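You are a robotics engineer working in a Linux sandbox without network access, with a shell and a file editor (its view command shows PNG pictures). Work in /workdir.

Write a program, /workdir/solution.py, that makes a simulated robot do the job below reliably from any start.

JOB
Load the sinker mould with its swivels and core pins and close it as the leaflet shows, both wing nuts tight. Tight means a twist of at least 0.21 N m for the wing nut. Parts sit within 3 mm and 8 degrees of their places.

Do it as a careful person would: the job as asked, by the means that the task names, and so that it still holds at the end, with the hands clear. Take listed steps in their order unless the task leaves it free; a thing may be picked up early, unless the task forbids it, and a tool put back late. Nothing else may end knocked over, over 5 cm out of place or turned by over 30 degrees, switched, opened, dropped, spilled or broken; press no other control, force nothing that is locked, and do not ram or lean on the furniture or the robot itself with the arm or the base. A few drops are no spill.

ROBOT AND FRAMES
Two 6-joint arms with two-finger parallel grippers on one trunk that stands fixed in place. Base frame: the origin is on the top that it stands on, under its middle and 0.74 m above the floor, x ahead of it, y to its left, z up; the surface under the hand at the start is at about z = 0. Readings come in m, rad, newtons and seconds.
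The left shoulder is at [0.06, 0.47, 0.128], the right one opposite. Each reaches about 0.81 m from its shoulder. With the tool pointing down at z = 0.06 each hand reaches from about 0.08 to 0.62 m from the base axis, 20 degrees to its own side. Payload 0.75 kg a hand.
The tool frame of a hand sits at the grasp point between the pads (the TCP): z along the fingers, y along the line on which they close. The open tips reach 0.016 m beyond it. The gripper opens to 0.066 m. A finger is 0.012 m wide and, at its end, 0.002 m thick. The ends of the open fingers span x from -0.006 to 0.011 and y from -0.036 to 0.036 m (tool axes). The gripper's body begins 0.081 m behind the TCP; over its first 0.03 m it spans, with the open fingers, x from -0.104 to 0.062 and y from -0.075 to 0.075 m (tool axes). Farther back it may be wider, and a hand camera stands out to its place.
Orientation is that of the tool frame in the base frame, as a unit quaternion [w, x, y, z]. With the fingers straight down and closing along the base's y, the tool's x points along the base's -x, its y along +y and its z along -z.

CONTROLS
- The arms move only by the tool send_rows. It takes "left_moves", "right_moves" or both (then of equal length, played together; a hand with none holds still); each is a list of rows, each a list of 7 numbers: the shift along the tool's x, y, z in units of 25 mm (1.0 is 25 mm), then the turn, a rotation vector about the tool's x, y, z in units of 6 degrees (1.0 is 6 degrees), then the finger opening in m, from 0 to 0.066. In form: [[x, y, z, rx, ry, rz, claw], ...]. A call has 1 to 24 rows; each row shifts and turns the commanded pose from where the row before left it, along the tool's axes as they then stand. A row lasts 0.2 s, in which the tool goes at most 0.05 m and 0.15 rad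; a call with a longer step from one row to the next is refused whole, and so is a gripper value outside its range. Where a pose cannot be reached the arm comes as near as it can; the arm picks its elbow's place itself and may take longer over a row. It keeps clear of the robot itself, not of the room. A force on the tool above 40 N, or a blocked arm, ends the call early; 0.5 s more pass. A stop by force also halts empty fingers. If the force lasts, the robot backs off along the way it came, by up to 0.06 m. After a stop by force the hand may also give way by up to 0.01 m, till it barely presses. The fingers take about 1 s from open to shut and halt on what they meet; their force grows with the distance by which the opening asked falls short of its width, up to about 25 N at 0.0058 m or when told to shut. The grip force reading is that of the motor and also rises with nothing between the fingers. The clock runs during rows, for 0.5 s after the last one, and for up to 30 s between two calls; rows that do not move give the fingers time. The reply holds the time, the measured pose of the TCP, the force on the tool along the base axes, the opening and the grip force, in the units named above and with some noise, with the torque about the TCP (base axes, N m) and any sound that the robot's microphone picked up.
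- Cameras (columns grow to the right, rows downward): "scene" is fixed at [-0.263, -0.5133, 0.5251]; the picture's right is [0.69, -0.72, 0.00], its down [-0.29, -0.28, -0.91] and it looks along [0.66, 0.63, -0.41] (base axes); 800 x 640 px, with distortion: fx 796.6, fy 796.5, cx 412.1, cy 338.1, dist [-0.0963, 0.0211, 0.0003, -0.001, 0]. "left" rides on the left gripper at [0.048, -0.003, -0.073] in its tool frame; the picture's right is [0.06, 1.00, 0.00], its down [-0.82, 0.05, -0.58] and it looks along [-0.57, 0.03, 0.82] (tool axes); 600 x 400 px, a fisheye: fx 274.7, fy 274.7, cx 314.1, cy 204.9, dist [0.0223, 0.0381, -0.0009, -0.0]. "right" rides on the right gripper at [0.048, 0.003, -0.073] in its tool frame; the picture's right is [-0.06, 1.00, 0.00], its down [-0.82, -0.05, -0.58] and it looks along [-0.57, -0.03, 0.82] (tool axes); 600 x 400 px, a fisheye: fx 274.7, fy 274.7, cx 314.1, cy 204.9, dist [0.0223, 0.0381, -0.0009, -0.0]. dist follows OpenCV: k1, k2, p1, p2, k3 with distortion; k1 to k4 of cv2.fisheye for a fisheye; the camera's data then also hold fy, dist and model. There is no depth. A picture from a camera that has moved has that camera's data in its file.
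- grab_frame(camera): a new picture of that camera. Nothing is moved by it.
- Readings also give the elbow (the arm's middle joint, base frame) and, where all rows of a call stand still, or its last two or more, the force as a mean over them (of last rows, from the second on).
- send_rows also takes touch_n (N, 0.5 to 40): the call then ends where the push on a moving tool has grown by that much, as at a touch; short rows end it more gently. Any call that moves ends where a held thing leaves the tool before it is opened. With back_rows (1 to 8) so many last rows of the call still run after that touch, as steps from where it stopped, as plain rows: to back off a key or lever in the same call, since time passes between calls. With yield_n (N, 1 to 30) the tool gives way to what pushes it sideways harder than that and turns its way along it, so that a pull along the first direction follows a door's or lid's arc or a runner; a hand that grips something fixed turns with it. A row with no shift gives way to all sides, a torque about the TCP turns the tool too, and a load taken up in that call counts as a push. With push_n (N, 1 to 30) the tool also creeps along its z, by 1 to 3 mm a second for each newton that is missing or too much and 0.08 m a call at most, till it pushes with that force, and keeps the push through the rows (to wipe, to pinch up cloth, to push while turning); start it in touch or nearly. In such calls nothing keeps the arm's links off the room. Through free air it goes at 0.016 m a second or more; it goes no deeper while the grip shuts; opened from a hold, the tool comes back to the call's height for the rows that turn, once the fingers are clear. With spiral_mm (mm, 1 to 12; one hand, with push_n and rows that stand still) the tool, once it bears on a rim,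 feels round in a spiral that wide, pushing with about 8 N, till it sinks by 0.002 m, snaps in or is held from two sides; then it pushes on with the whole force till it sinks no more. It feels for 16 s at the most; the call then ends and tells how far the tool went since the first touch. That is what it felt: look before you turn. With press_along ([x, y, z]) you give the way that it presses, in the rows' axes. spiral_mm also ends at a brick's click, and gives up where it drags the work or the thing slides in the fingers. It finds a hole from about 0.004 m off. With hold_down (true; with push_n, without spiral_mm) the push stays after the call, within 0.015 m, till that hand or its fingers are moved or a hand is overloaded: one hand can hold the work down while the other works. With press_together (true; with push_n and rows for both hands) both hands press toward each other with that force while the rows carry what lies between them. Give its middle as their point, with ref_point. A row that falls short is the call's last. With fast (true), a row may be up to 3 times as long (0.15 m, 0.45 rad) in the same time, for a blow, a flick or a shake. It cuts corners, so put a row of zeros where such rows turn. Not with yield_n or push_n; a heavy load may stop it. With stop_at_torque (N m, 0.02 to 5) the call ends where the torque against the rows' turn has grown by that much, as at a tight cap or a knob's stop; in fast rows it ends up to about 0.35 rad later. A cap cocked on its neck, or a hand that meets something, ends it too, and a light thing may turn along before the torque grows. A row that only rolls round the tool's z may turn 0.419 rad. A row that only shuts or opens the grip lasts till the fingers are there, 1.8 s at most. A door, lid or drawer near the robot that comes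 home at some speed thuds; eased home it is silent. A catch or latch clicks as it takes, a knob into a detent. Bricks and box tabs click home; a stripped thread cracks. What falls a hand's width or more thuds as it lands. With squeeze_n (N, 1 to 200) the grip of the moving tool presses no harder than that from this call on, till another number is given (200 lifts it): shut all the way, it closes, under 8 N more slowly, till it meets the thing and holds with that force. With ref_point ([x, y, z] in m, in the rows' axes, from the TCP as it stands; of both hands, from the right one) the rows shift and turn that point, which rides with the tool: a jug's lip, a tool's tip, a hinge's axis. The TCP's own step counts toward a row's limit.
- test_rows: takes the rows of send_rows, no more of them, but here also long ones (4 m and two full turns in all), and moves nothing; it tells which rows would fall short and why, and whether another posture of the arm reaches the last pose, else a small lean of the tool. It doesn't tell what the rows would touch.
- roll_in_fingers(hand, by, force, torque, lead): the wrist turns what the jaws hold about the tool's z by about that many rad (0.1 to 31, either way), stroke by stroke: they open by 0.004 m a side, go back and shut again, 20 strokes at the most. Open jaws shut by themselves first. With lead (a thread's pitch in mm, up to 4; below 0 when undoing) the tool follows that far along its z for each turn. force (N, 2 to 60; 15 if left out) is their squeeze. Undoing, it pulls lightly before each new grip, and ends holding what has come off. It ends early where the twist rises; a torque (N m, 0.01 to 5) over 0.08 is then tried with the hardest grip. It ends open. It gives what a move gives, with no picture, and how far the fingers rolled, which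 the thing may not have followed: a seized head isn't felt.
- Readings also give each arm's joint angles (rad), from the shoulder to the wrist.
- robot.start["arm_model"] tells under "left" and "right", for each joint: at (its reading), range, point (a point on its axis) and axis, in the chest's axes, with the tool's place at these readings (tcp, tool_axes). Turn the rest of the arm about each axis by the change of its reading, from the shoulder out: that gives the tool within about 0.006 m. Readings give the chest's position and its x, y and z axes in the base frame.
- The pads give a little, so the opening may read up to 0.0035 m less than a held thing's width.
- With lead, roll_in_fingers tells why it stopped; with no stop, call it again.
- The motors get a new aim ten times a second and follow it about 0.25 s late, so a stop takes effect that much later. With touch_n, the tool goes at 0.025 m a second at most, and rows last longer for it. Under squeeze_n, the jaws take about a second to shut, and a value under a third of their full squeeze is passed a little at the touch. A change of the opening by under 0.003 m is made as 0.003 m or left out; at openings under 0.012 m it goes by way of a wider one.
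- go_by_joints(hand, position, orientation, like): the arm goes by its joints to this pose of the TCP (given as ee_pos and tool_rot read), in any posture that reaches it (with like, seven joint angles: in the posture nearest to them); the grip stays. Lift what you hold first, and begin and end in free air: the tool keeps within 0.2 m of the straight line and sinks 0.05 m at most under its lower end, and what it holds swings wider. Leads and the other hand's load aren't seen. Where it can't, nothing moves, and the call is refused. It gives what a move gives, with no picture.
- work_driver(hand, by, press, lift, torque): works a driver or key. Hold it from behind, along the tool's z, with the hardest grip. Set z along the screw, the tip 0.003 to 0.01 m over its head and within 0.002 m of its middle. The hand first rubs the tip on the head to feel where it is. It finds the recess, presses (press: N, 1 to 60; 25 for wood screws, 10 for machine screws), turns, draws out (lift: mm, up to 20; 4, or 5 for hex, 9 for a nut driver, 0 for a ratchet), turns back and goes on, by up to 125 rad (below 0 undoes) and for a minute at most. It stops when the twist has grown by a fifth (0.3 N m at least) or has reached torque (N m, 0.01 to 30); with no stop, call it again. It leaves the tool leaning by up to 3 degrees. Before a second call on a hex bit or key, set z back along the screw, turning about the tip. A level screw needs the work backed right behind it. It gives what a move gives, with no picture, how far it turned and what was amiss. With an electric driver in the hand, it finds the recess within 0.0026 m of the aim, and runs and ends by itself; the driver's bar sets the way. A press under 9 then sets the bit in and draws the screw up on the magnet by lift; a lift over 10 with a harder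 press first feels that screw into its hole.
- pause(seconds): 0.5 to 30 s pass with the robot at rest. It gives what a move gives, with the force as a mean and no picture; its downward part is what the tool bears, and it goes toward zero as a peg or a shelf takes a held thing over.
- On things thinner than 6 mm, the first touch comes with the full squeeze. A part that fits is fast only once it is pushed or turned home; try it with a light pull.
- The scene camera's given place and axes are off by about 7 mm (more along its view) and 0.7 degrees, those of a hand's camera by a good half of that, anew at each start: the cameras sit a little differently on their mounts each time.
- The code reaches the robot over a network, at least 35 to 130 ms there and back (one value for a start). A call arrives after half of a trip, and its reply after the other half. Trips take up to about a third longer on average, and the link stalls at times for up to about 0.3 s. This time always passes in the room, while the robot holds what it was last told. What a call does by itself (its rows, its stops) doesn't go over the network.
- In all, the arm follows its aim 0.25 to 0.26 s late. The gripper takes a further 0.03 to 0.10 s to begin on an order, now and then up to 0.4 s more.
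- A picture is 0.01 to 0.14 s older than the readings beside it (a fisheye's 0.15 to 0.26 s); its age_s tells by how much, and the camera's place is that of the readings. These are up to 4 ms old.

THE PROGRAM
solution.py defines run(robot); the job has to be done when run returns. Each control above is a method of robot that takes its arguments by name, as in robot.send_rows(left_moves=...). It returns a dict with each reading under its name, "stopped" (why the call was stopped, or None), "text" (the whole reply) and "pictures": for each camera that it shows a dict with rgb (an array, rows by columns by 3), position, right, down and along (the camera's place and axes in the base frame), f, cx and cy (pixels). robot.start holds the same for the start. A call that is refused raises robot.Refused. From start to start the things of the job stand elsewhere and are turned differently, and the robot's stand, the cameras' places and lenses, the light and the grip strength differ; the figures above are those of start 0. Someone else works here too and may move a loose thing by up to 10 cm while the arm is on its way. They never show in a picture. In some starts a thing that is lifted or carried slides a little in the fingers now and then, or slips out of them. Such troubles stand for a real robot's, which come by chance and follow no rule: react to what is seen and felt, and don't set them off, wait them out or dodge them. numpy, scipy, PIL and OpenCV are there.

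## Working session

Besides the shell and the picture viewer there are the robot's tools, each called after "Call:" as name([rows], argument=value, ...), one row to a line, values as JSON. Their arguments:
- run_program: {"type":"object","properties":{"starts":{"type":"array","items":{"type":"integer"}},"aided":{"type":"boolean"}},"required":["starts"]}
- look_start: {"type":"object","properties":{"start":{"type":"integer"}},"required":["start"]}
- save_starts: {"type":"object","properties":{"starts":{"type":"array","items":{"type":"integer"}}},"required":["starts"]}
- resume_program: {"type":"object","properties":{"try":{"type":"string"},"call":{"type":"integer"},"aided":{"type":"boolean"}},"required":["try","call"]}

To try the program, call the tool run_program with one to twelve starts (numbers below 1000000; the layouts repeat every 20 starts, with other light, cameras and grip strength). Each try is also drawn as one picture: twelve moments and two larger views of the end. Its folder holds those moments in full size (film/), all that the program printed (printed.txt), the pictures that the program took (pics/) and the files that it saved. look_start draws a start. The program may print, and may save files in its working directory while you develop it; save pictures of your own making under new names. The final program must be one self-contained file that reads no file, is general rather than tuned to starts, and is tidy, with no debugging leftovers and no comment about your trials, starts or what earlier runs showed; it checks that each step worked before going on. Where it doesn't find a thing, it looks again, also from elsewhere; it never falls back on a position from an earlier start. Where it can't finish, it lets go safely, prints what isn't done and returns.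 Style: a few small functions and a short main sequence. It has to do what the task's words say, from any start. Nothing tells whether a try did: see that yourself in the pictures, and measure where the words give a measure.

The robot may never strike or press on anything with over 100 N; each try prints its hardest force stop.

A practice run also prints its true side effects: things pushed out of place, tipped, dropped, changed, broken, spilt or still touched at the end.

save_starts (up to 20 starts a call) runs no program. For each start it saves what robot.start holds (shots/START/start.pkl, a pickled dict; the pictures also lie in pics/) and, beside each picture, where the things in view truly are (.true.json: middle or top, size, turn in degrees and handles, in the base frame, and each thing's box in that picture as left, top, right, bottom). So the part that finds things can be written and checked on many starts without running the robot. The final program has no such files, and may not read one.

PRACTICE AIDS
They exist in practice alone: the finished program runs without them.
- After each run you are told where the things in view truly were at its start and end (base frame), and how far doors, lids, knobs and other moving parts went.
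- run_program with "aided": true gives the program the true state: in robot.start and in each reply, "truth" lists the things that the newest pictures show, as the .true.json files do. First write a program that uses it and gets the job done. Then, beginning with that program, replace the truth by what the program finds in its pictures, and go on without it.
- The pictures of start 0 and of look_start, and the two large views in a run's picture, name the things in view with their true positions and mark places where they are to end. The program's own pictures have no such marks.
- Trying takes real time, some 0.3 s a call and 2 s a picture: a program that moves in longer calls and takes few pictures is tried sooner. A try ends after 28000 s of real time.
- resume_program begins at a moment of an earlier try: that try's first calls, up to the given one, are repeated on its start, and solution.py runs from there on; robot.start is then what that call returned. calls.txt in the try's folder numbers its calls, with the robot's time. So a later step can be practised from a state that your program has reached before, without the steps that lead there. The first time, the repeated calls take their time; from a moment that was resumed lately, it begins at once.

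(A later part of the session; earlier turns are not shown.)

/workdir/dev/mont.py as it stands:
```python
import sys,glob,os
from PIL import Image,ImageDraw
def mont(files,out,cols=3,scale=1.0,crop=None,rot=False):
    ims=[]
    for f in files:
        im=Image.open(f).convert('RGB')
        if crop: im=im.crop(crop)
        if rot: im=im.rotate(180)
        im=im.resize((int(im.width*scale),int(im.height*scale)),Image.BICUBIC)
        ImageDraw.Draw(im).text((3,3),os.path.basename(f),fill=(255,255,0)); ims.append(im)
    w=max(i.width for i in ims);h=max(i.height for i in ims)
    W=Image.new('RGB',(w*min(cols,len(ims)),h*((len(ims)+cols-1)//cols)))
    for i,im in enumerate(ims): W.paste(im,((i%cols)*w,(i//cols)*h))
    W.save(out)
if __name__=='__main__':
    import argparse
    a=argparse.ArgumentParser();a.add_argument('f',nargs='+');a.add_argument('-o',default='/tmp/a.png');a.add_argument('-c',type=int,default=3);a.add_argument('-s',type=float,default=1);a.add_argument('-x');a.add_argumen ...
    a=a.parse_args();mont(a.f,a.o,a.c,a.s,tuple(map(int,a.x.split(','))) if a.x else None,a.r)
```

View /workdir/runs/037_start84/film.png

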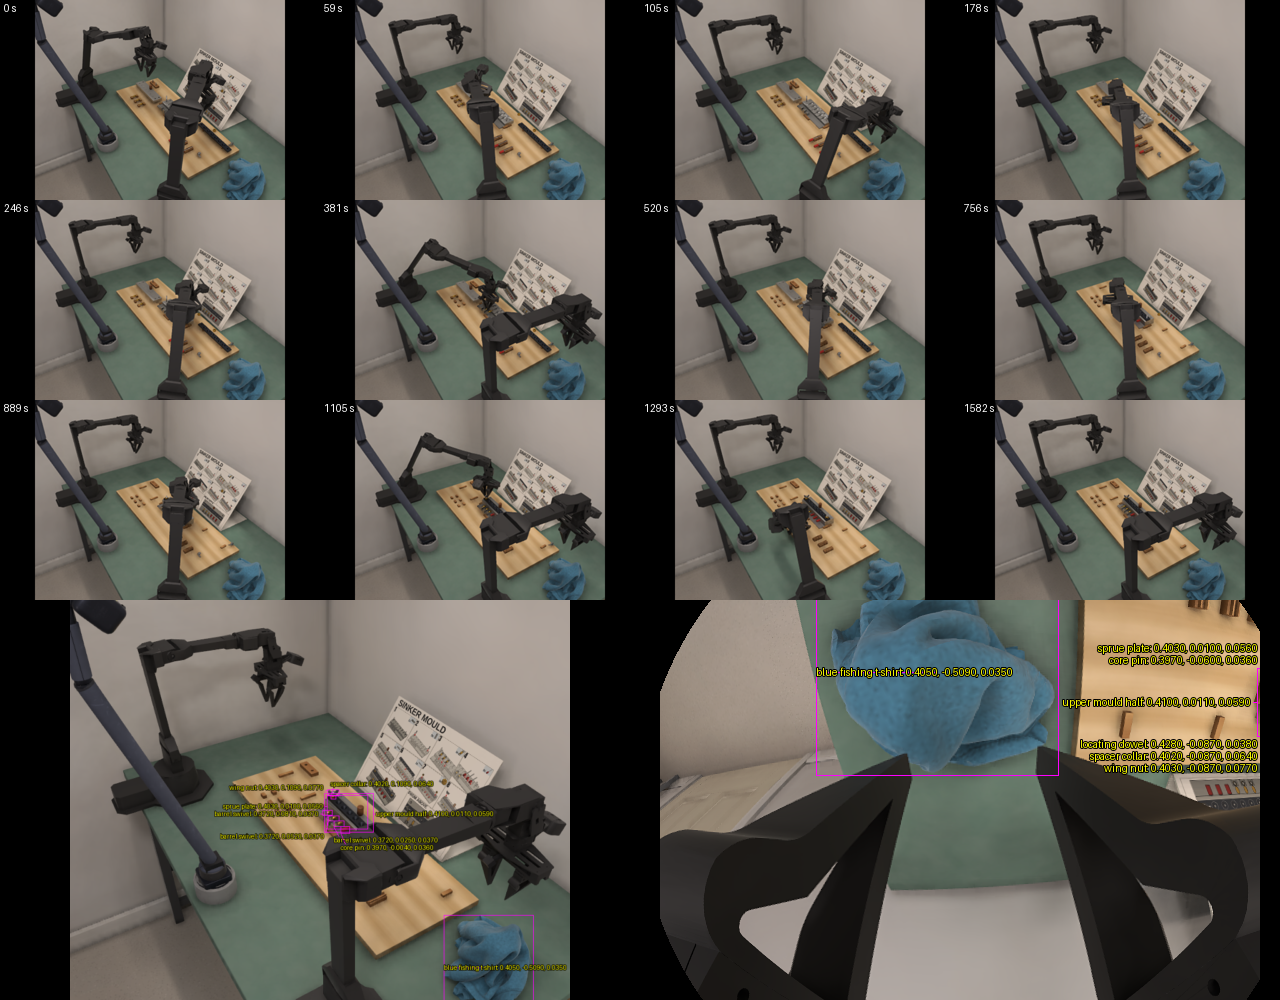

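```bash
cd /workdir; for s in 83 84 85 89 92 98; do ls runs/037_start$s/pics/*.png | sort -t/ -k4 -n | tail -1; done > /tmp/l.txt; cat /tmp/l.txt; python3 dev/mont.py -c 3 -s 1 $(cat /tmp/l.txt); sed -n 1,200p runs/037_start89/log.txt | grep -v refit | cut -c1-150 | awk '$1<165' | head -150
```

```text
runs/037_start83/pics/1107_right.png
runs/037_start84/pics/1089_right.png
runs/037_start85/pics/999_right.png
runs/037_start89/pics/1295_right.png
runs/037_start92/pics/1158_right.png
runs/037_start98/pics/1073_left.png
   2     grip (14,) -> 13.7 force 0.1
   5     grip (36,) -> 35.7 force 0.1
   8     grip (66.0,) -> 65.7 force 0.0
  10 bearings left [-348.72 -9.00 1.22 | -0.0 0.1 1.1] [-2.55 -0.31 5.49 | -0.0 0.3 -0.2]
  12     grip (14,) -> 14.1 force 0.0
  15     grip (36,) -> 35.7 force 0.1
  18     grip (66.0,) -> 65.7 force 0.1
  20 bearings right [-355.52 -7.42 0.87 | 0.0 0.0 0.1] [-1.81 -0.03 -1.32 | -0.2 -0.3 0.1]
  23 look right 0.87 tip [ -88.5 -303.7  145.9] corr [ 1.02 -1.43 -0.48] open 65.7
  25 look right 0.76 tip [  22. -341.  152.] corr [-0.6  -0.71  0.48] open 65.7
  27 look right 0.96 tip [ 142.7 -340.7  154.2] corr [ 0.13 -0.77 -0.28] open 65.7
  29 look right 0.84 tip [ 116.2 -161.3  150.5] corr [-0.9   0.03 -0.08] open 65.7
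  31 look right 0.84 tip [  28.6 -142.6  150. ] corr [ 0.65  0.19 -0.14] open 65.7
  33 look right 0.79 tip [ -90.7 -139.6  150.2] corr [-0.25 -0.3  -0.05] open 65.7
  35 look right 0.80 tip [-107.1   22.9  150.5] corr [-0.38  0.    0.32] open 65.7
  37 look right 0.81 tip [ -5.9   0.6 127.4] corr [0.34 0.57 0.23] open 65.7
  39 look right 0.79 tip [112.1  -2.  137.6] corr [ 0.72 -0.83 -0.24] open 65.7
  42 look left 0.93 tip [144.5 262.5 156.8] corr [-0.17 -1.37  0.11] open 65.7
  44 look left 0.90 tip [ 30.2 260.5 150. ] corr [ 1.13 -0.45 -0.6 ] open 65.7
  46 look left 0.83 tip [-106.3  227.5  145.7] corr [0.15 0.52 0.43] open 65.7
  46   scan [-3.00 0.00 0.00 | 0.0 0.0 0.0]
  46  recog collar [-41. -50.  23.] 1 13 0.92 [-42.1 -52.4  22.1] tilt 1
  46  recog wing nut [-41. -50.  23.] 1 156 0.38 [-42.6 -55.4  23.2] tilt 52
  48 look left 0.75 tip [-69.2 -44.8  73.7] corr [ 0.26 -0.08 -1.15] open 65.7
  50 look left 0.81 tip [-28.9 -26.6  74.3] corr [-0.11 -1.07  0.32] open 65.7
  50  recog collar [-41. -50.  23.] 2 13 0.90 [-41.9 -52.3  21.9] tilt 3
  50  recog wing nut [-41. -50.  23.] 2 156 0.27 [-39.7 -53.   16.8] tilt 3
  50   scan [-1.00 0.00 0.00 | 0.0 0.0 0.0]
  50  recog collar [109.  11.  24.] 2 13 0.91 [106.3  11.9  22.4] tilt 4
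  50  recog wing nut [109.  11.  24.] 2 156 0.47 [105.3  10.7  29. ] tilt 137
  52 look left 0.75 tip [76.5 12.6 76.6] corr [0.12 0.72 0.35] open 65.7
  54 look left 0.77 tip [120.2  37.3  76.6] corr [-0.44  0.15  0.01] open 65.7
  54  recog collar [109.  11.  24.] 2 13 0.45 [106.4  11.9  21.6] tilt 3
  54  recog wing nut [109.  11.  24.] 2 156 0.15 [98.3 25.7 27.2] tilt 98
  56 look left 0.77 tip [83.  13.9 63.4] corr [ 0.48 -0.06 -0.43] open 65.7
  58 look left 0.75 tip [119.9  37.2  77.1] corr [-0.15  0.24  0.39] open 65.7
  58  recog collar [ 118. -435.    6.] 2 13 0.42 [ 113.7 -423.1    7.9] tilt 81
  58  recog wing nut [ 118. -435.    6.] 2 156 0.37 [ 118.9 -418.9    4.1] tilt 79
  58  recog collar [ -23. -356.   23.] 2 13 0.50 [ -23.3 -361.5   24.7] tilt 91
  58  recog wing nut [ -23. -356.   23.] 2 156 0.72 [ -30.  -358.5   27.6] tilt 118
  61 look right 0.84 tip [ -22.4 -382.6   71.6] corr [ 0.34  0.3  -0.45] open 65.7
  63 look right 0.79 tip [ -28.1 -335.1   73.1] corr [-0.06 -0.27  0.08] open 65.7
  63  recog collar [ -23. -356.   23.] 2 13 0.40 [ -26.2 -358.    20.4] tilt 1
  63  recog wing nut [ -23. -356.   23.] 2 156 0.72 [ -29.7 -358.5   28.3] tilt 120
  63  recog collar [ 100. -418.    5.] 2 13 0.39 [ 106.8 -419.1    7.3] tilt 90
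  63  recog wing nut [ 100. -418.    5.] 2 156 0.48 [ 102.6 -419.1    2.5] tilt 52
  63  recog collar [ -30. -369.   24.] 2 13 0.51 [ -24.1 -359.3   28.1] tilt 95
  63  recog wing nut [ -30. -369.   24.] 2 156 0.78 [ -30.3 -358.7   27.3] tilt 115
  63  recog collar [ -49. -311.   24.] 2 13 0.37 [ -62.7 -310.    22.1] tilt 9
  63  recog wing nut [ -49. -311.   24.] 2 156 0.80 [ -62.3 -307.8   28.2] tilt 122
  65 look right 0.78 tip [ -50.  -335.6   71. ] corr [-0.11  0.4  -0.12] open 65.7
  67 look right 0.77 tip [ -54.9 -288.    72.1] corr [-0.46  0.52  0.03] open 65.7
  67  recog collar [ -49. -311.   24.] 2 13 0.48 [ -55.2 -313.2   24.9] tilt 95
  67  recog wing nut [ -49. -311.   24.] 2 156 0.79 [ -62.3 -307.    27.3] tilt 120
  67  recog collar [ -71. -320.   23.] 2 13 0.34 [ -64.8 -307.6   22.2] tilt 6
  67  recog collar [ 117. -420.    5.] 2 13 0.44 [ 109.8 -421.2    1.5] tilt 10
  67  recog collar [ -21. -339.   24.] 2 13 0.40 [ -24.  -347.1   25.6] tilt 95
  67  recog collar [-147. -368.   24.] 2 13 0.19 [-141.9 -366.1   22.2] tilt 3
  67  recog collar [-26. 365.  24.] 2 13 0.19 [-26.8 366.9  23.3] tilt 93
  67  recog collar [58. 12. 44.] 2 13 0.42 [59.8  9.3 46.9] tilt 82
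  67  recog collar [-64. 157.  27.] 2 13 0.54 [-68.5 158.9  26. ] tilt 101
  70 look left 0.84 tip [-77.  138.4  81.8] corr [-0.65  0.57 -0.32] open 65.7
  72 look left 0.88 tip [-55.  178.9  73. ] corr [-0.17  0.06 -0.15] open 65.7
  72  recog collar [-64. 157.  27.] 2 13 0.32 [-73.3 168.9  34.4] tilt 91
  72  recog collar [146. 373.  23.] 2 13 0.22 [141.6 368.5  21.2] tilt 10
  72  recog collar [ 62. -99.  44.] 2 13 0.37 [ 67.6 -96.7  45.1] tilt 81
  72  recog collar [ 145. -376.   24.] 2 13 0.02 [ 154.4 -373.3    7.3] tilt 90
  72  recog collar [-104.  253.   34.] 2 13 0.42 [-96.  244.2  28.7] tilt 72
  72  recog collar [-9. 67. 40.] 2 13 0.47 [-5.4 57.  31.2] tilt 90
  72  recog collar [-16. -24.  24.] 2 13 0.38 [-20.4 -24.8  32. ] tilt 78
  72  recog collar [-10.  21.  40.] 2 13 0.56 [-6.6 27.3 33. ] tilt 92
  74 look left 0.83 tip [-34.4  11.   91.2] corr [ 0.64 -0.13 -0.48] open 65.7
  76 look left 0.81 tip [-13.5  47.6  84.8] corr [ 0.25 -0.35  0.13] open 65.7
  76  recog collar [-10.  21.  40.] 2 13 0.46 [-8.6 27.7 32.2] tilt 94
  78 look left 0.79 tip [-24.6   0.2  92.2] corr [0.19 0.17 0.28] open 65.7
  80 look left 0.78 tip [-28.5  44.9  83.1] corr [-0.1   0.09  0.29] open 65.7
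  80  recog collar [-106.  157.   29.] 2 13 0.41 [-102.2  159.2   26. ] tilt 92
  80  recog collar [-9. 49. 40.] 2 13 0.40 [-5.5 56.8 31.3] tilt 90
  80  recog collar [ 60. -68.  43.] 2 13 0.35 [ 52.6 -71.9  44.6] tilt 82
  80  recog collar [-104.  213.   35.] 2 13 0.48 [-101.3  207.5   25.3] tilt 94
  80  recog collar [  27. -498.    6.] 2 13 0.36 [  20.8 -500.5    7.5] tilt 102
  80  recog collar [  -1. -487.    6.] 2 13 0.24 [   6.9 -474.2   10. ] tilt 87
  80  recog collar [ -50. -550.    6.] 2 13 0.62 [ -54.7 -550.6    4.5] tilt 83
  83 look right 0.72 tip [  -8.8 -566.4  109.9] corr [ 0.58 -1.54  0.22] open 65.7
  85 look right 0.76 tip [ -53.7 -587.7  105.1] corr [ 0.18 -0.2  -0.18] open 65.7
  85  recog collar [ -50. -550.    6.] 2 13 0.52 [ -56.1 -546.4    8.4] tilt 97
  87 look right 0.80 tip [ -11.8 -567.4  110.5] corr [-0.13  0.33  0.57] open 65.7
  89 look right 0.73 tip [ -53.  -588.8  104.4] corr [ 0.32 -0.25 -0.15] open 65.7
  89  recog collar [  19. -454.    6.] 2 13 0.44 [  25.7 -455.1    5.2] tilt 70
  89  recog collar [  39. -457.    5.] 2 13 0.45 [  25.7 -455.6    5.3] tilt 74
  89  recog collar [  99. -551.    6.] 2 13 0.36 [ 107.3 -548.4    7.3] tilt 88
  89  recog collar [ -51. -520.    6.] 2 13 0.41 [ -54.4 -524.9    7.6] tilt 107
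  89  recog collar [ -50. -492.    6.] 2 13 0.36 [ -54.6 -506.2    9. ] tilt 104
  89  recog collar [  70. -541.    6.] 2 13 0.20 [  76.7 -543.3    7.3] tilt 95
  89  recog collar [  12. -538.    6.] 2 13 0.15 [  25.1 -524.     4.1] tilt 1
  89  recog collar [ 123. -526.    6.] 2 13 0.40 [ 129.1 -523.     7.6] tilt 97
  89  recog collar [-203. -523.    6.] 1 13 0.24 [-202.9 -513.6    7.8] tilt 96
  89  recog collar [  94. -509.    5.] 2 13 0.18 [ 106.6 -497.5    6.9] tilt 93
  89  recog collar [  99. -477.    6.] 2 13 0.25 [ 102.9 -477.     6.7] tilt 82
  89  recog collar [  74. -471.    5.] 2 13 0.17 [  91.5 -455.9    8. ] tilt 92
  92 look right 0.87 tip [101.5 -24.5  77.5] corr [ 1.75 -0.52  0.79] open 65.7
  94 look right 0.88 tip [74.1 15.2 68.5] corr [-0.13 -0.16 -0.7 ] open 65.7
  94  recog collar [109.  11.  24.] 2 1500 0.04 [96.1 -4.5 26.2] tilt 67
  96 look right 0.78 tip [ 144.9 -435.8   62.2] corr [-1.54  0.4   0.18] open 65.7
  98 look right 0.83 tip [  96.8 -439.3   56.6] corr [-0.2  -0.17  0.  ] open 65.7
  98  recog collar [ 118. -435.    6.] 2 1500 0.27 [ 106.1 -421.8    9.4] tilt 63
 100 look right 0.79 tip [ 123.8 -434.    60.4] corr [0.17 0.1  0.21] open 65.7
 102 look right 0.76 tip [  80.4 -409.8   59.8] corr [ 0.32  0.22 -0.18] open 65.7
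 102  recog collar [ 100. -418.    5.] 2 1500 0.39 [ 108.  -418.2    8. ] tilt 100
 104 look right 0.94 tip [ 139.4 -434.1   61.3] corr [-0.19 -0.15  0.05] open 65.7
 106 look right 0.85 tip [  96.7 -411.8   60. ] corr [-0.15  0.11 -0.41] open 65.7
 106  recog collar [ 117. -420.    5.] 2 1500 0.35 [ 107.6 -417.9    7.3] tilt 102
 108 look right 0.76 tip [-106.7 -360.9   67.3] corr [0.14 0.01 0.32] open 65.7
 110 look right 0.81 tip [-133.1 -402.5   67.8] corr [-0.43 -0.15 -0.03] open 65.7
 110  recog collar [-147. -368.   24.] 2 1500 0.16 [-136.1 -376.6   21.3] tilt 102
 114 look left 0.94 tip [-28.2 342.9  74. ] corr [-0.54  0.5   0.51] open 65.7
 116 look left 0.90 tip [-28.7 388.1  72.4] corr [-0.62 -0.97 -0.47] open 65.7
 116  recog collar [-26. 365.  24.] 2 1500 0.27 [-23.9 378.1  27.1] tilt 104
 118 look left 0.87 tip [ 35.5   0.4 101.1] corr [ 0.28 -0.04  0.36] open 65.7
 120 look left 0.85 tip [55.7 40.3 86.3] corr [ 0.23 -0.33 -0.16] open 65.7
 120  recog collar [58. 12. 44.] 2 1500 0.30 [66.3 -1.7 45.9] tilt 52
 122 look left 0.87 tip [-75.3 138.2  83.6] corr [-0.23  0.3   0.47] open 65.7
 124 look left 0.89 tip [-54.1 179.8  72.8] corr [ 0.06 -0.22 -0.76] open 65.7
 124  recog collar [-64. 157.  27.] 2 1500 0.47 [-73.3 168.7  34.2] tilt 92
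 126 look left 0.82 tip [-52.8 138.9  78.6] corr [-0.23  0.32  0.39] open 65.7
 128 look left 0.86 tip [-79.9 176.2  74.6] corr [-0.09  0.08  0.24] open 65.7
 131 look right 0.76 tip [-126.7 -308.2  132. ] corr [0.46 0.56 0.07] open 65.7
 133 look right 0.82 tip [ -17.  -378.9  146.8] corr [0.04 0.61 0.4 ] open 65.7
 135 look right 0.93 tip [ 104.3 -379.9  154. ] corr [-0.23 -0.06 -0.19] open 65.7
 137 look right 0.94 tip [ 106.9 -183.1  155.5] corr [ 0.63 -0.44 -0.31] open 65.7
 139 look right 0.80 tip [  -9.6 -181.1  150.2] corr [ 0.19 -0.96  0.04] open 65.7
 141 look right 0.70 tip [-129.4 -177.8  150.1] corr [-0.11  0.85 -0.03] open 65.7
 143 look right 0.78 tip [-161.4   -4.2  149.3] corr [ 0.   -0.52 -0.21] open 65.7
 145 look right 0.79 tip [-45.9  -0.8 152.6] corr [-0.19  0.3   0.24] open 65.7
 147 look right 0.86 tip [ 48.5 -11.2 127. ] corr [0.61 0.09 0.09] open 65.7
 150 look left 0.86 tip [106.3 225.8 156.8] corr [-0.03  0.08  0.2 ] open 65.7
 152 look left 0.81 tip [ -7.1 221.5 151. ] corr [ 0.63 -0.86  0.27] open 65.7
 154 look left 0.85 tip [-128.5  220.4  152.2] corr [-0.13  0.5  -0.34] open 65.7
 154  recog collar [101. -62.  24.] 2 13 0.91 [ 98.1 -62.4  22.4] tilt 2
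 157 look right 0.84 tip [100.6 -96.4  75.1] corr [-0.22 -0.1   0.35] open 65.7
 159 look right 0.76 tip [ 75.4 -51.9  75.3] corr [ 0.18 -0.3  -0.02] open 65.7
 159  recog collar [101. -62.  24.] 2 13 0.88 [ 98.1 -62.4  22. ] tilt 2
 159 STATE found
 159 === plan dowel left w 8 tilt 0 q [-0.4  0.3  0.1  0.   1.1  0.1]
 162 look left 0.84 tip [ 76.4 253.9  95.5] corr [-0.58  0.51  0.66] open 17.1
 162   scan [-0.00 -1.00 0.00 | 0.0 0.0 0.0]
 163     glide z 77.6 miss [-0.02  0.84 -0.23] rot [0.3 0.3 0.3] push -1.2 
 164     glide z 62.6 miss [-0.19  0.98  1.43] rot [ 0.1 -0.1 -0. ] push 2.8 
```

View /tmp/a.png

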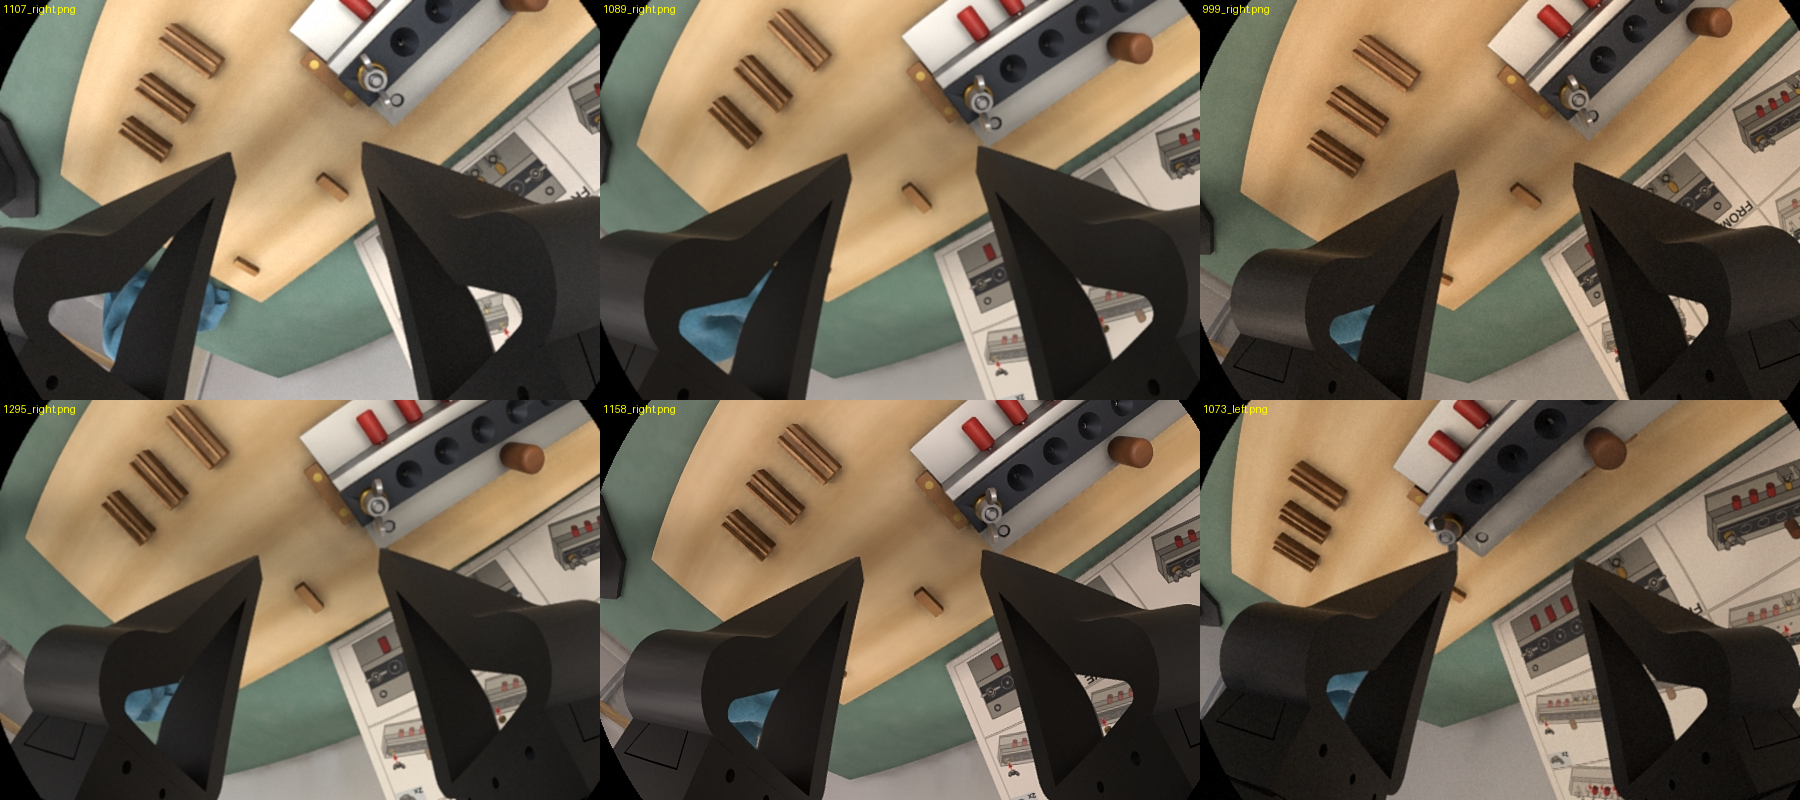

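```bash
cd /workdir; for s in 83 84 85 89 92 98; do echo == $s; grep ' look ' runs/037_start$s/log.txt | sed 's/\[/ /g; s/\]/ /g' | awk '{if (($10*$10+$11*$11)>6) print}' | cut -c1-120; done; awk '$1>1015' runs/037_start89/log.txt | grep -v "refit\|scan\|agree" | cut -c1-140 | head -120; sed -n '/def make_clutter/,/^def /p' src/20_shapes.py; cat src/35_terrain.py
```

```text
== 83
  44 look left 0.90 tip   32.5 258.6 151.4  corr   2.76 -1.68  0.14  open 65.9
  46 look left 0.90 tip  -91.3 262.1 150.2  corr   0.52  2.65 -1.76  open 65.9
  54 look left 0.84 tip  96.8 69.3 77.1  corr  -2.98  0.46  0.65  open 65.9
  56 look left 0.92 tip  122.4 103.4  66.2  corr  -0.9  -3.11  0.23  open 65.9
  58 look left 0.82 tip  90.7  7.7 76.8  corr   2.92  2.38 -0.51  open 65.9
  60 look left 0.89 tip  110.1  42.2  66.1  corr  -1.35 -2.54  0.13  open 65.9
  72 look left 0.85 tip   75.7 255.2  97.2  corr  -1.18  4.44  0.67  open 16.7
  75 look left 0.84 tip   83.3 286.7  64.1  corr  -0.89 -3.07 -0.39  open 16.7
 200 look left 0.89 tip  -87.7 167.3  51.2  corr  -2.12  1.84 -0.32  open 18.8
 723 look left 0.80 tip  -63.4  96.2  82.9  corr  2.67 3.68 0.98  open 39.5
== 84
 866 look right 0.66 tip    88.1 -305.7   63.3  corr  -2.43  1.22 -0.13  open 38.1
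== 85
  23 look right 0.73 tip  -105.  -305.9  147.   corr   3.11 -0.62  1.35  open 65.5
  25 look right 0.85 tip    19.7 -338.7  152.2  corr  -1.71  2.06  0.19  open 65.5
  38 look left 0.88 tip   23.   59.  154.9  corr  -1.63 -2.05 -0.24  open 65.8
  48 look left 0.86 tip  102.6 -22.2  76.3  corr  2.5  2.16 0.87  open 65.8
  66 look left 0.91 tip  103.9 329.4  96.1  corr  -2.6   1.84  1.87  open 17.4
 141 look left 0.91 tip   94.  289.3  93.3  corr  -0.02  2.61  2.15  open 15.8
== 89
1232 look right 0.73 tip   30.8 -92.1 104.3  corr  -6.45 -3.83 -0.32  open 43.7
== 92
== 98
  29 look right 0.84 tip    90.7 -180.5  137.4  corr   2.67 -2.19 -0.25  open 65.8
  38 look left 0.88 tip   22.3  56.5 155.4  corr  -1.45 -2.93 -0.06  open 65.8
  49 look left 0.81 tip    82.5 -103.2   76.7  corr  3.31 0.51 1.85  open 65.8
 129 look left 0.95 tip  107.6 370.2  94.6  corr  -2.69  0.11  0.86  open 15.8
 846 look right 0.66 tip  -67.5 -50.4  72.2  corr  2.68 0.   1.65  open 30.2
1016     glide z 63.6 miss [-0.12  0.61 -5.72] rot [-0.3  0.1  0.3] push -5.0 
1017 look right 0.60 tip [-71.  -99.5  57.5] corr [-0.15  0.1  -0.38] open 38.0
1018     glide z 79.0 miss [ 2.08  1.72 -4.1 ] rot [-0.2  0.1  0.1] push -3.6 
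1019 look right 0.64 tip [-106.3 -138.4   75. ] corr [-0.    0.31  0.04] open 38.0
1019  recog wing nut [ -75. -100.   25.] 2 156 0.66 [ -78.5 -101.    18.2] tilt 2
1019 === plan wing nut right w 31 tilt 1 q [1.  0.4 0.1 0.  1.1 1. ]
1021 look right 0.73 tip [ -62.9 -138.6   81.4] corr [-1.98 -0.24 -0.32] open 38.0
1022     glide z 64.4 miss [ 2.37 -1.14 -1.89] rot [-0.2 -0.  -0.2] push 0.1 
1023     glide z 49.4 miss [ 2.78  0.29 -1.16] rot [-0.1 -0.1 -0.2] push 3.0 
1024 look right 0.66 tip [ -75.  -100.5   47.9] corr [ 0.27  0.23 -0.32] open 38.0
1029     sink z 33.2 miss [-0.39  0.06  0.42] rot [-0.   0.2  0.3] push 2.7 True
1031     sink z 29.5 miss [-0.5   0.41  0.07] rot [-0.3  0.3  0.3] push 2.3 True
1032     grip (0,) -> 30.0 force 33.1
1033     glide z 59.8 miss [ 0.85  0.23 -5.43] rot [-0.4 -0.   0.1] push -5.9 
1034 look right 0.74 tip [-77.3 -99.1  54.4] corr [-0.06  0.25  0.05] open 30.0
1034   = dest [ 42. -98.  75.] True part tilt 0 tilt 1 q [ 0.8  0.6 -0.4  0.   1.4 -0.7]
1036 look right 0.69 tip [ 39.8 -97.  121.3] corr [-0.09 -0.46  0.62] open 30.0
1037     glide z 105.5 miss [0.2  2.24 3.21] rot [ 0.1 -0.5 -0.1] push 2.6 
1038 look right 0.74 tip [ 42.5 -96.1 109. ] corr [0.31 0.08 0.32] open 30.0
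1044     sink z 81.5 miss [ 0.71 -0.13  0.48] rot [ 0.  -0.4 -0. ] push 3.0 True
1047     sink z 75.3 miss [0.76 0.29 5.11] rot [ 0.4 -0.5 -0. ] push 11.6 False
1047   PECK wing nut entry 5.0 5.4!
1048     glide z 117.5 miss [ 1.49  0.4  -2.7 ] rot [-0.1 -0.4  0. ] push -4.5 
1050 look right 0.77 tip [ 101.9 -156.4  125. ] corr [ 0.73  0.24 -0.48] open 30.0
1052 look right 0.70 tip [ 45.5 -98.5 116.7] corr [-0.27 -0.11  0.02] open 30.0
1053     glide z 105.5 miss [2.43 0.2  2.05] rot [-0.1 -0.4 -0.2] push 2.8 
1054 look right 0.71 tip [ 44.6 -98.4 107.7] corr [ 0.04 -0.18  0.2 ] open 30.0
1059     sink z 81.5 miss [-0.45  0.42  0.26] rot [-0.  -0.3  0.1] push 1.6 True
1062     sink z 75.3 miss [-0.32  0.25  4.84] rot [ 0.1 -0.3  0.1] push 6.7 False
1062   PECK wing nut entry 5.0 5.1!
1063     glide z 117.5 miss [ 0.76  0.78 -2.83] rot [-0.2 -0.3  0.1] push -5.6 
1065 look right 0.78 tip [ 100.4 -156.5  124.9] corr [ 0.33  0.24 -0.56] open 30.0
1067 look right 0.74 tip [ 46.6 -98.4 112.7] corr [-0.24 -0.03 -0.12] open 30.0
1068     glide z 105.5 miss [ 3.35  0.01 -3.  ] rot [-0.4 -0.1 -0.3] push 0.3 
1069 look right 0.72 tip [ 45.1 -98.4 103. ] corr [-0.28 -0.07  0.49] open 30.0
1075     sink z 81.5 miss [-0.83 -0.43 -1.18] rot [-0.2  0.3  0. ] push -1.1 True
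1076     glide z 114.1 miss [ 2.08  0.05 -4.08] rot [-0.3  0.2  0. ] push -4.2 
1077     glide z 103.1 miss [2.1  0.07 1.76] rot [-0.1 -0.1  0. ] push 3.1 
1084     sink z 81.5 miss [0.26 0.42 0.39] rot [ 0.2 -0.4 -0.1] push 2.8 True
1088     sink z 75.3 miss [0.57 0.72 4.26] rot [ 0.8 -1.   0.1] push 9.9 False
1088   PECK wing nut entry 5.0 4.6!
1089     glide z 117.6 miss [1.53 1.16 2.66] rot [ 0.2 -0.6  0.3] push -3.9 
1091 look right 0.77 tip [ 102.8 -154.6  129.7] corr [ 0.47 -0.1  -0.05] open 30.0
1093 look right 0.72 tip [ 46.  -97.  121.1] corr [-0.07 -0.43  0.42] open 30.0
1094     glide z 105.6 miss [2.04 1.81 4.31] rot [ 0.1 -0.5  0.1] push 2.4 
1095 look right 0.72 tip [ 44.1 -96.3 109.6] corr [-0.07  0.22 -0.25] open 30.0
1100     sink z 81.5 miss [-0.28 -0.16 -0.87] rot [-0.2 -0.3 -0.2] push 1.3 True
1111     sink z 75.3 miss [ 0.19 -0.29  0.71] rot [-0.1 -0.3 -0. ] push 9.7 False
1112 look right 0.73 tip [ 42.2 -98.9  87.6] corr [-0.05  0.49  0.03] open 30.0
1112 entered
1112   PECK wing nut entry 5.0 1.0
1113     grip (38.5,) -> 38.4 force 0.1
1114     glide z 114.2 miss [ 1.52  0.59 -3.15] rot [-0.4  0.1  0. ] push -4.5 
1115 look right 0.73 tip [ 43.2 -97.9 110.2] corr [-0.04  0.   -0.8 ] open 38.4
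1116     glide z 145.0 miss [ 2.44  0.46 -3.51] rot [-0.6  0.2 -0.2] push -0.5 
1117 look right 0.76 tip [  4.3 -85.1 142.2] corr [0.09 0.48 0.71] open 38.4
1117 SEATED wing nut [ 0.18  0.01 -0.05] 1.1 deg
1117 === plan screw right tilt 0 q [ 0.8  0.6 -0.4 -0.   1.4 -2.3]
1119 look right 0.77 tip [ 49.3 -92.8 115. ] corr [-0.02 -0.42  0.03] open 44.1
1129     sink z 79.0 miss [-0.35 -0.47 -1.59] rot [ 0.7 -0.7 -0.3] push 2.8 True
1131     creep q -2.65 0.07 aim -2.64 open 44.1 [ 49.32 -95.7   81.27]
1132     creep q -2.55 0.08 aim -2.54 open 44.1 [ 49.54 -95.68  81.25]
1133     creep q -2.45 0.09 aim -2.44 open 44.1 [ 49.92 -95.5   81.34]
1134     creep q -2.34 0.07 aim -2.34 open 44.1 [ 49.99 -96.59  81.38]
1135     creep q -2.25 0.08 aim -2.24 open 44.1 [ 50.53 -95.98  81.44]
1136     creep q -2.14 0.07 aim -2.14 open 44.1 [ 50.2  -96.86  81.36]
1137     grip (16.0,) -> 16.3 force 0.0
1139     creep q 1.88 0.18 aim 1.89 open 16.0 [ 38.43 -81.23  81.04]
1140     creep q 1.98 0.20 aim 1.99 open 16.3 [ 38.24 -80.25  81.12]
1141     creep q 2.08 0.20 aim 2.09 open 16.3 [ 38.67 -79.17  81.19]
1142     creep q 2.19 0.26 aim 2.19 open 17.1 [ 38.33 -78.16  81.19]
1143     creep q 2.28 0.29 aim 2.29 open 17.1 [ 38.95 -76.84  81.48]
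1144     creep q 2.38 0.31 aim 2.39 open 16.7 [ 39.4  -75.73  81.26]
1145     creep q 2.48 0.29 aim 2.49 open 16.7 [ 40.15 -74.36  81.34]
1146     creep q 2.58 0.32 aim 2.59 open 16.7 [ 40.43 -73.23  81.71]
1147     creep q 2.68 0.33 aim 2.69 open 16.3 [ 40.41 -73.2   81.91]
1148     creep q 2.78 0.26 aim 2.79 open 16.3 [ 40.63 -73.28  82.21]
1149     creep q 2.89 0.21 aim 2.89 open 15.6 [ 40.47 -74.32  82.52]
1149   stroke q 2.89 twist 0.21 idle 0.08 open 15.6 [ 40.47 -74.32  82.52]
1150     grip (44.0,) -> 42.6 force 0.1
1152     creep q -1.57 -0.15 aim -1.59 open 44.1 [ 58.77 -97.45  80.29]
1156     grip (16.0,) -> 17.5 force 3.5
1157     creep q 1.88 0.20 aim 1.89 open 17.1 [ 36.67 -86.06  79.18]
1158     creep q 1.98 0.22 aim 1.99 open 17.1 [ 36.15 -85.07  79.28]
1159     creep q 2.08 0.18 aim 2.09 open 17.1 [ 36.85 -83.68  79.16]
1159   stroke q 2.08 twist 0.18 idle 0.08 open 17.1 [ 36.85 -83.68  79.16]
1160     grip (44.0,) -> 44.1 force 0.1
1162     creep q -1.58 -0.07 aim -1.59 open 44.1 [ 42.27 -95.4   79.37]
1166     grip (16.0,) -> 28.1 force 33.1
1167 STOPPED send_rows stopped in row 24 (right hand): the held thing left the tool; the commanded pose is now the measured one
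1168     creep q 1.87 -0.05 aim 1.87 open 16.0 [ 50.04 -93.38  75.64]
1169     creep q 1.96 0.11 aim 1.97 open 16.3 [ 50.54 -92.82  75.52]
1170     creep q 2.07 0.10 aim 2.07 open 16.3 [ 50.45 -92.89  75.64]
1171     creep q 2.17 0.15 aim 2.17 open 16.3 [ 50.7  -93.18  74.82]
1171   stroke q 2.17 twist 0.15 idle 0.08 open 16.3 [ 50.7  -93.18  74.82]
1172     grip (44.0,) -> 44.5 force 0.0
1174     creep q -1.58 -0.11 aim -1.59 open 44.5 [ 53.49 -94.36  74.35]
1177     grip (0,) -> 12.5 force 32.8
1178     creep q 1.87 0.11 aim 1.89 open 11.8 [ 46.09 -90.36  77.13]
1178   stroke q 1.87 twist 0.11 idle 0.08 open 11.8 [ 46.09 -90.36  77.13]
1179     grip (44.0,) -> 43.7 force 0.1
1180     creep q -1.58 -0.13 aim -1.59 open 43.7 [ 51.21 -96.46  80.92]
1182     grip (0,) -> 12.5 force 33.4
1183     creep q 1.88 0.11 aim 1.89 open 12.5 [ 46.58 -90.78  78.1 ]
1183   stroke q 1.88 twist 0.11 idle 0.08 open 12.5 [ 46.58 -90.78  78.1 ]
1184     grip (44.0,) -> 44.5 force 0.1
1185     creep q -1.58 -0.07 aim -1.59 open 44.5 [ 49.7  -96.68  80.23]
1187     grip (0,) -> 12.2 force 33.5
1188     creep q 1.87 0.14 aim 1.89 open 11.8 [ 46.36 -91.    77.96]
1188   stroke q 1.87 twist 0.14 idle 0.08 open 11.8 [ 46.36 -91.    77.96]
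1189     grip (44.0,) -> 43.7 force 0.0
1190     creep q -1.58 -0.07 aim -1.59 open 43.7 [ 50.03 -96.45  80.4 ]
1192     grip (0,) -> 11.8 force 32.9
1193     creep q 1.88 0.13 aim 1.89 open 11.4 [ 46.94 -91.87  79.36]
1193   stroke q 1.88 twist 0.13 idle 0.08 open 11.4 [ 46.94 -91.87  79.36]
1194     grip (44.0,) -> 44.5 force 0.1
1195     creep q -1.58 -0.07 aim -1.59 open 44.5 [ 50.96 -97.26  81.21]
1200     grip (0,) -> 12.2 force 32.9
1201     creep q 1.88 0.09 aim 1.89 open 11.0 [ 46.75 -92.74  80.3 ]
1201   stroke q 1.88 twist 0.09 idle 0.08 open 11.0 [ 46.75 -92.74  80.3 ]
def make_clutter():
    """The room left to whatever lies beyond an end of the board."""
    return Shape().hull([(x, y, z) for x in (-250, 250) for y, z in ((0, 0), (50, 80), (190, 80), (190, 0))])


def make_lower():


# ------------------------------------------------------------------- terrain

class Terrain:
    """A height map of the table, one cell to the mm, and copies of it grown by several margins."""

    CORNER, CELLS = np.array([-460, -760]), (860, 1520)
    MARGINS = (0, 1, 2, 4, 7, 12, 20)

    def __init__(self, things):
        heights = np.zeros(self.CELLS, np.float32)
        for shape, T in things:
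            for (planes, _, _), skin in zip(shape.hulls, shape.skins):
                self.raise_to(heights, planes @ inv(T), apply(T, skin))
        self.heights, self.worn = heights, cv2.erode(heights, np.ones((5, 5), np.uint8))
        self.grown = np.empty((len(self.MARGINS), *self.CELLS), np.float16)
        for grown, margin in zip(self.grown, self.MARGINS):
            grown[:] = cv2.dilate(heights, np.ones((2 * margin + 1,) * 2, np.uint8)) + margin

    def raise_to(self, heights, planes, skin):
        low, high = self.cell(skin.min(0)), self.cell(skin.max(0)) + 1
        cells = np.stack(np.meshgrid(*map(np.arange, low, high), indexing="ij"), -1) + self.CORNER
        room = 0.2 - cells @ planes[:, :2].T - planes[:, 3]
        slope = np.where(np.abs(planes[:, 2]) < 1e-4, 1e-4, planes[:, 2])
        top, bottom = (room / slope)[..., slope > 0].min(-1), (room / slope)[..., slope < 0].max(-1)
        window = heights[low[0]:high[0], low[1]:high[1]]
        np.maximum(window, np.where(top > bottom, top - 0.2, 0), out=window)

    def cell(self, points):
        return np.clip(np.rint(points[..., :2] - self.CORNER).astype(int), 0, np.subtract(self.CELLS, 1))

    def height(self, points, worn=False):
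        """The height under each point; worn takes 2 mm off the sides of all that stands up."""
        return (self.worn if worn else self.heights)[tuple(np.moveaxis(self.cell(points), -1, 0))]

    def is_bare(self, points):
        """Whether nothing stands on the board under or near these points."""
        i, j = self.cell(points).T
        return self.grown[5, i, j].max() < BOARD_TOP + self.MARGINS[5] + 1 and self.heights[i, j].min() > 1

    def crowding(self, points, levels):
        """How deep the points reach into the margins of these levels, at worst, for each set of points."""
        i, j = np.moveaxis(self.cell(points), -1, 0)
        return np.maximum(self.grown[np.minimum(levels, len(self.MARGINS) - 1), i, j] - points[..., 2], 0).max(-1)


def hand_points(opening):
    """Points on the hand's outside in the tool's frame, and the level of margin that each needs."""
    points, levels = [], []
    for back, level in ((0, 0), (2, 0), (5, 0), (9, 1), (14, 1), (20, 2), (28, 2), (37, 2), (48, 3), (60, 3), (75, 3)):
        xs = np.linspace(-1.1 - 0.37 * min(back, 75), min(8.3 + 0.21 * back, 22), 4 + back // 8)
        for y in np.linspace(0.1 * back, 2 + 0.46 * back, 2 + back // 14):
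            points += [(x, side * (y + opening / 2), TIP_Z - back) for x in xs for side in SIDES]
        levels += [level] * (len(points) - len(levels))
    points += [(x, y, -81) for x in np.linspace(-40, 62, 9) for y in np.linspace(-75, 75, 12)]
    points += [(x, y, -86) for x in np.linspace(-104, -50, 5) for y in np.linspace(-40, 40, 7)]
    points += [(x, y, -115) for x in (-104, -20, 62) for y in (-45, 0, 45)]
    points += [(45 * np.cos(a), 45 * np.sin(a), z) for a in np.arange(8) * np.pi / 4 for z in (-150, -200, -230)]
    return np.array(points), np.array(levels + [3] * (len(points) - len(levels)))
```

```bash
cd /workdir; for s in 83 84 85 89 92 98; do echo == $s; grep -B7 TIGHT runs/037_start$s/log.txt | grep "creep\|TIGHT" | awk '$2=="creep"{printf "q%s:%s(o%s) ",$4,$5,$9} $2=="TIGHT"{print "  idle",$8}'; grep -A14 "plan screw" runs/037_start$s/log.txt | grep "creep" | awk 'NR==1||$1>p+3{print} {p=$1}'; grep " stroke" runs/037_start$s/log.txt | sed 's/\[/ /; s/\]//' | awk '{printf "%.0f,%.0f,%.0f(%s) ",$11,$12,$13,$6} END{print ""}'; done
```

```text
== 83
q-1.57:-0.14(o44.3) q-0.03:0.11(o10.6) q0.06:0.37(o10.8) q0.15:0.43(o11.0) q0.25:0.53(o11.0)   idle 0.09
q-1.57:-0.10(o44.3) q1.52:0.02(o11.0) q1.60:0.41(o11.6) q1.69:0.51(o12.0)   idle 0.09
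 774     creep q -1.20 0.10 aim -1.20 open 44.3 [42.06 96.39 83.41]
 954     creep q -2.73 0.10 aim -2.72 open 44.3 [ 48.65 -97.26  87.94]
43,97,78(0.17) 42,97,82(0.10) 42,97,80(0.16) 41,98,78(0.14) 41,98,78(0.12) 42,99,77(0.18) 41,98,79(0.13) 41,98,78(0.12) 41,98,77(0.13) 42,99,78(0.14) 42,99,78(0.13) 43,99,81(0.18) 44,-98,85(-0.07) 45,-101,76(0.15) 45,-98,81(0.19) 42,-94,79(0.14) 43,-96,78(0.19) 43,-96,83(0.17) 43,-96,79(0.19) 43,-96,77(0.12) 42,-95,80(0.12) 42,-94,81(0.13) 42,-94,79(0.11) 
== 84
q-1.57:-0.09(o44.5) q-0.05:-0.00(o10.7) q0.03:0.43(o10.9) q0.13:0.47(o11.1)   idle 0.09
q-1.57:-0.10(o44.2) q1.36:0.02(o9.7) q1.45:0.49(o9.9) q1.55:0.52(o9.9)   idle 0.09
 772     creep q -1.21 0.11 aim -1.20 open 44.4 [41.29 98.14 80.67]
 943     creep q -2.75 0.07 aim -2.74 open 44.4 [ 49.17 -97.43  81.91]
42,97,78(0.13) 42,97,82(0.12) 42,98,76(0.13) 42,99,79(0.16) 42,99,77(0.15) 42,99,77(0.17) 43,99,77(0.19) 42,99,77(0.14) 42,100,80(0.15) 44,100,78(0.12) 43,99,78(0.15) 43,99,78(0.09) 46,-99,76(0.11) 46,-98,83(0.12) 45,-96,79(0.08) 42,-95,79(0.09) 43,-96,76(0.11) 42,-94,77(0.08) 43,-95,77(0.14) 42,-94,76(0.10) 42,-94,76(0.12) 43,-94,77(0.09) 42,-94,79(0.13) 
== 85
q-1.58:-0.08(o44.5) q0.05:0.03(o10.5) q0.13:0.47(o10.6) q0.22:0.56(o10.6)   idle 0.09
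q-1.57:-0.10(o44.2) q1.56:0.09(o10.6) q1.64:0.48(o10.6) q1.74:0.49(o10.8)   idle 0.12
 704     creep q -1.13 0.09 aim -1.12 open 44.2 [42.72 96.82 77.56]
 847     creep q -2.69 0.16 aim -2.68 open 44.2 [ 48.08 -98.47  85.4 ]
42,97,78(0.11) 42,97,77(0.17) 42,98,82(0.14) 41,98,78(0.18) 42,99,78(0.15) 42,99,77(0.15) 42,98,77(0.13) 42,98,81(0.15) 43,99,80(0.13) 42,99,78(0.15) 42,99,76(0.17) 44,98,79(0.14) 48,-102,76(0.22) 47,-102,76(0.03) 53,-108,75(0.02) 43,-95,78(0.17) 43,-96,81(0.18) 42,-93,81(0.11) 44,-96,81(0.17) 43,-94,83(0.14) 44,-96,78(0.13) 43,-94,80(0.19) 43,-95,82(0.18) 
== 89
q-1.58:-0.08(o44.1) q0.00:0.09(o10.3) q0.08:0.47(o10.6) q0.18:0.48(o10.6)   idle 0.08
q-1.57:-0.04(o43.7) q1.51:0.28(o6.8) q1.59:0.58(o7.2)   idle 0.08
 894     creep q -1.17 0.09 aim -1.16 open 44.1 [42.69 96.5  82.68]
1131     creep q -2.65 0.07 aim -2.64 open 44.1 [ 49.32 -95.7   81.27]
43,96,80(0.17) 43,98,81(0.15) 43,99,76(0.13) 43,100,77(0.16) 43,99,78(0.17) 44,100,77(0.12) 44,100,76(0.14) 43,99,77(0.15) 43,100,78(0.16) 42,99,77(0.12) 43,99,79(0.14) 45,99,80(0.14) 40,-74,83(0.21) 37,-84,79(0.18) 51,-93,75(0.15) 46,-90,77(0.11) 47,-91,78(0.11) 46,-91,78(0.14) 47,-92,79(0.13) 47,-93,80(0.09) 47,-93,80(0.14) 46,-94,76(0.08) 46,-93,79(0.07) 46,-93,79(0.13) 
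== 92
q-0.09:-0.01(o10.4) q0.01:0.45(o10.4) q0.10:0.29(o10.4) q0.20:0.37(o10.4) q0.29:0.56(o10.7)   idle 0.10
q-1.59:-0.11(o44.4) q1.39:0.20(o7.8) q1.47:0.59(o7.8) q1.58:0.61(o7.8)   idle 0.12
 821     creep q -1.20 0.11 aim -1.18 open 44.0 [42.54 97.45 78.99]
1013     creep q -2.75 0.10 aim -2.74 open 44.0 [ 47.97 -98.12  77.14]
42,97,78(0.16) 42,97,81(0.18) 43,98,78(0.16) 42,98,77(0.17) 42,99,76(0.13) 42,98,78(0.17) 40,98,77(0.16) 41,98,79(0.12) 42,98,78(0.17) 42,98,78(0.14) 41,98,78(0.17) 43,98,79(0.20) 46,-100,81(0.22) 40,-94,77(0.14) 40,-92,77(0.14) 42,-95,77(0.15) 42,-95,77(0.16) 42,-94,77(0.16) 42,-95,78(0.15) 41,-94,75(0.16) 41,-93,76(0.16) 42,-94,82(0.16) 42,-95,77(0.18) 
== 98
q-1.60:-0.09(o44.2) q0.08:0.07(o10.3) q0.16:0.41(o10.5) q0.26:0.43(o10.5) q0.36:0.49(o10.5)   idle 0.11
q-1.58:-0.05(o44.0) q-0.15:-0.00(o10.5) q-0.07:0.41(o10.5) q0.03:0.47(o10.7)   idle 0.11
 731     creep q -1.08 0.08 aim -1.07 open 44.0 [42.7  96.46 78.04]
 935     creep q -1.32 0.12 aim -1.31 open 44.0 [ 41.02 -99.43  77.59]
43,96,79(0.20) 43,98,79(0.12) 43,97,80(0.11) 42,99,78(0.16) 44,99,78(0.14) 43,99,77(0.17) 42,99,79(0.12) 42,99,78(0.16) 42,99,78(0.13) 43,99,78(0.19) 42,99,80(0.13) 43,99,80(0.18) 44,-98,79(0.14) 45,-98,79(0.13) 46,-98,79(0.12) 44,-97,80(0.19) 44,-97,78(0.14) 43,-97,81(0.10) 44,-97,80(0.14) 45,-96,78(0.14) 44,-97,81(0.15) 45,-97,82(0.14) 43,-97,78(0.15) 44,-97,79(0.16) 
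```

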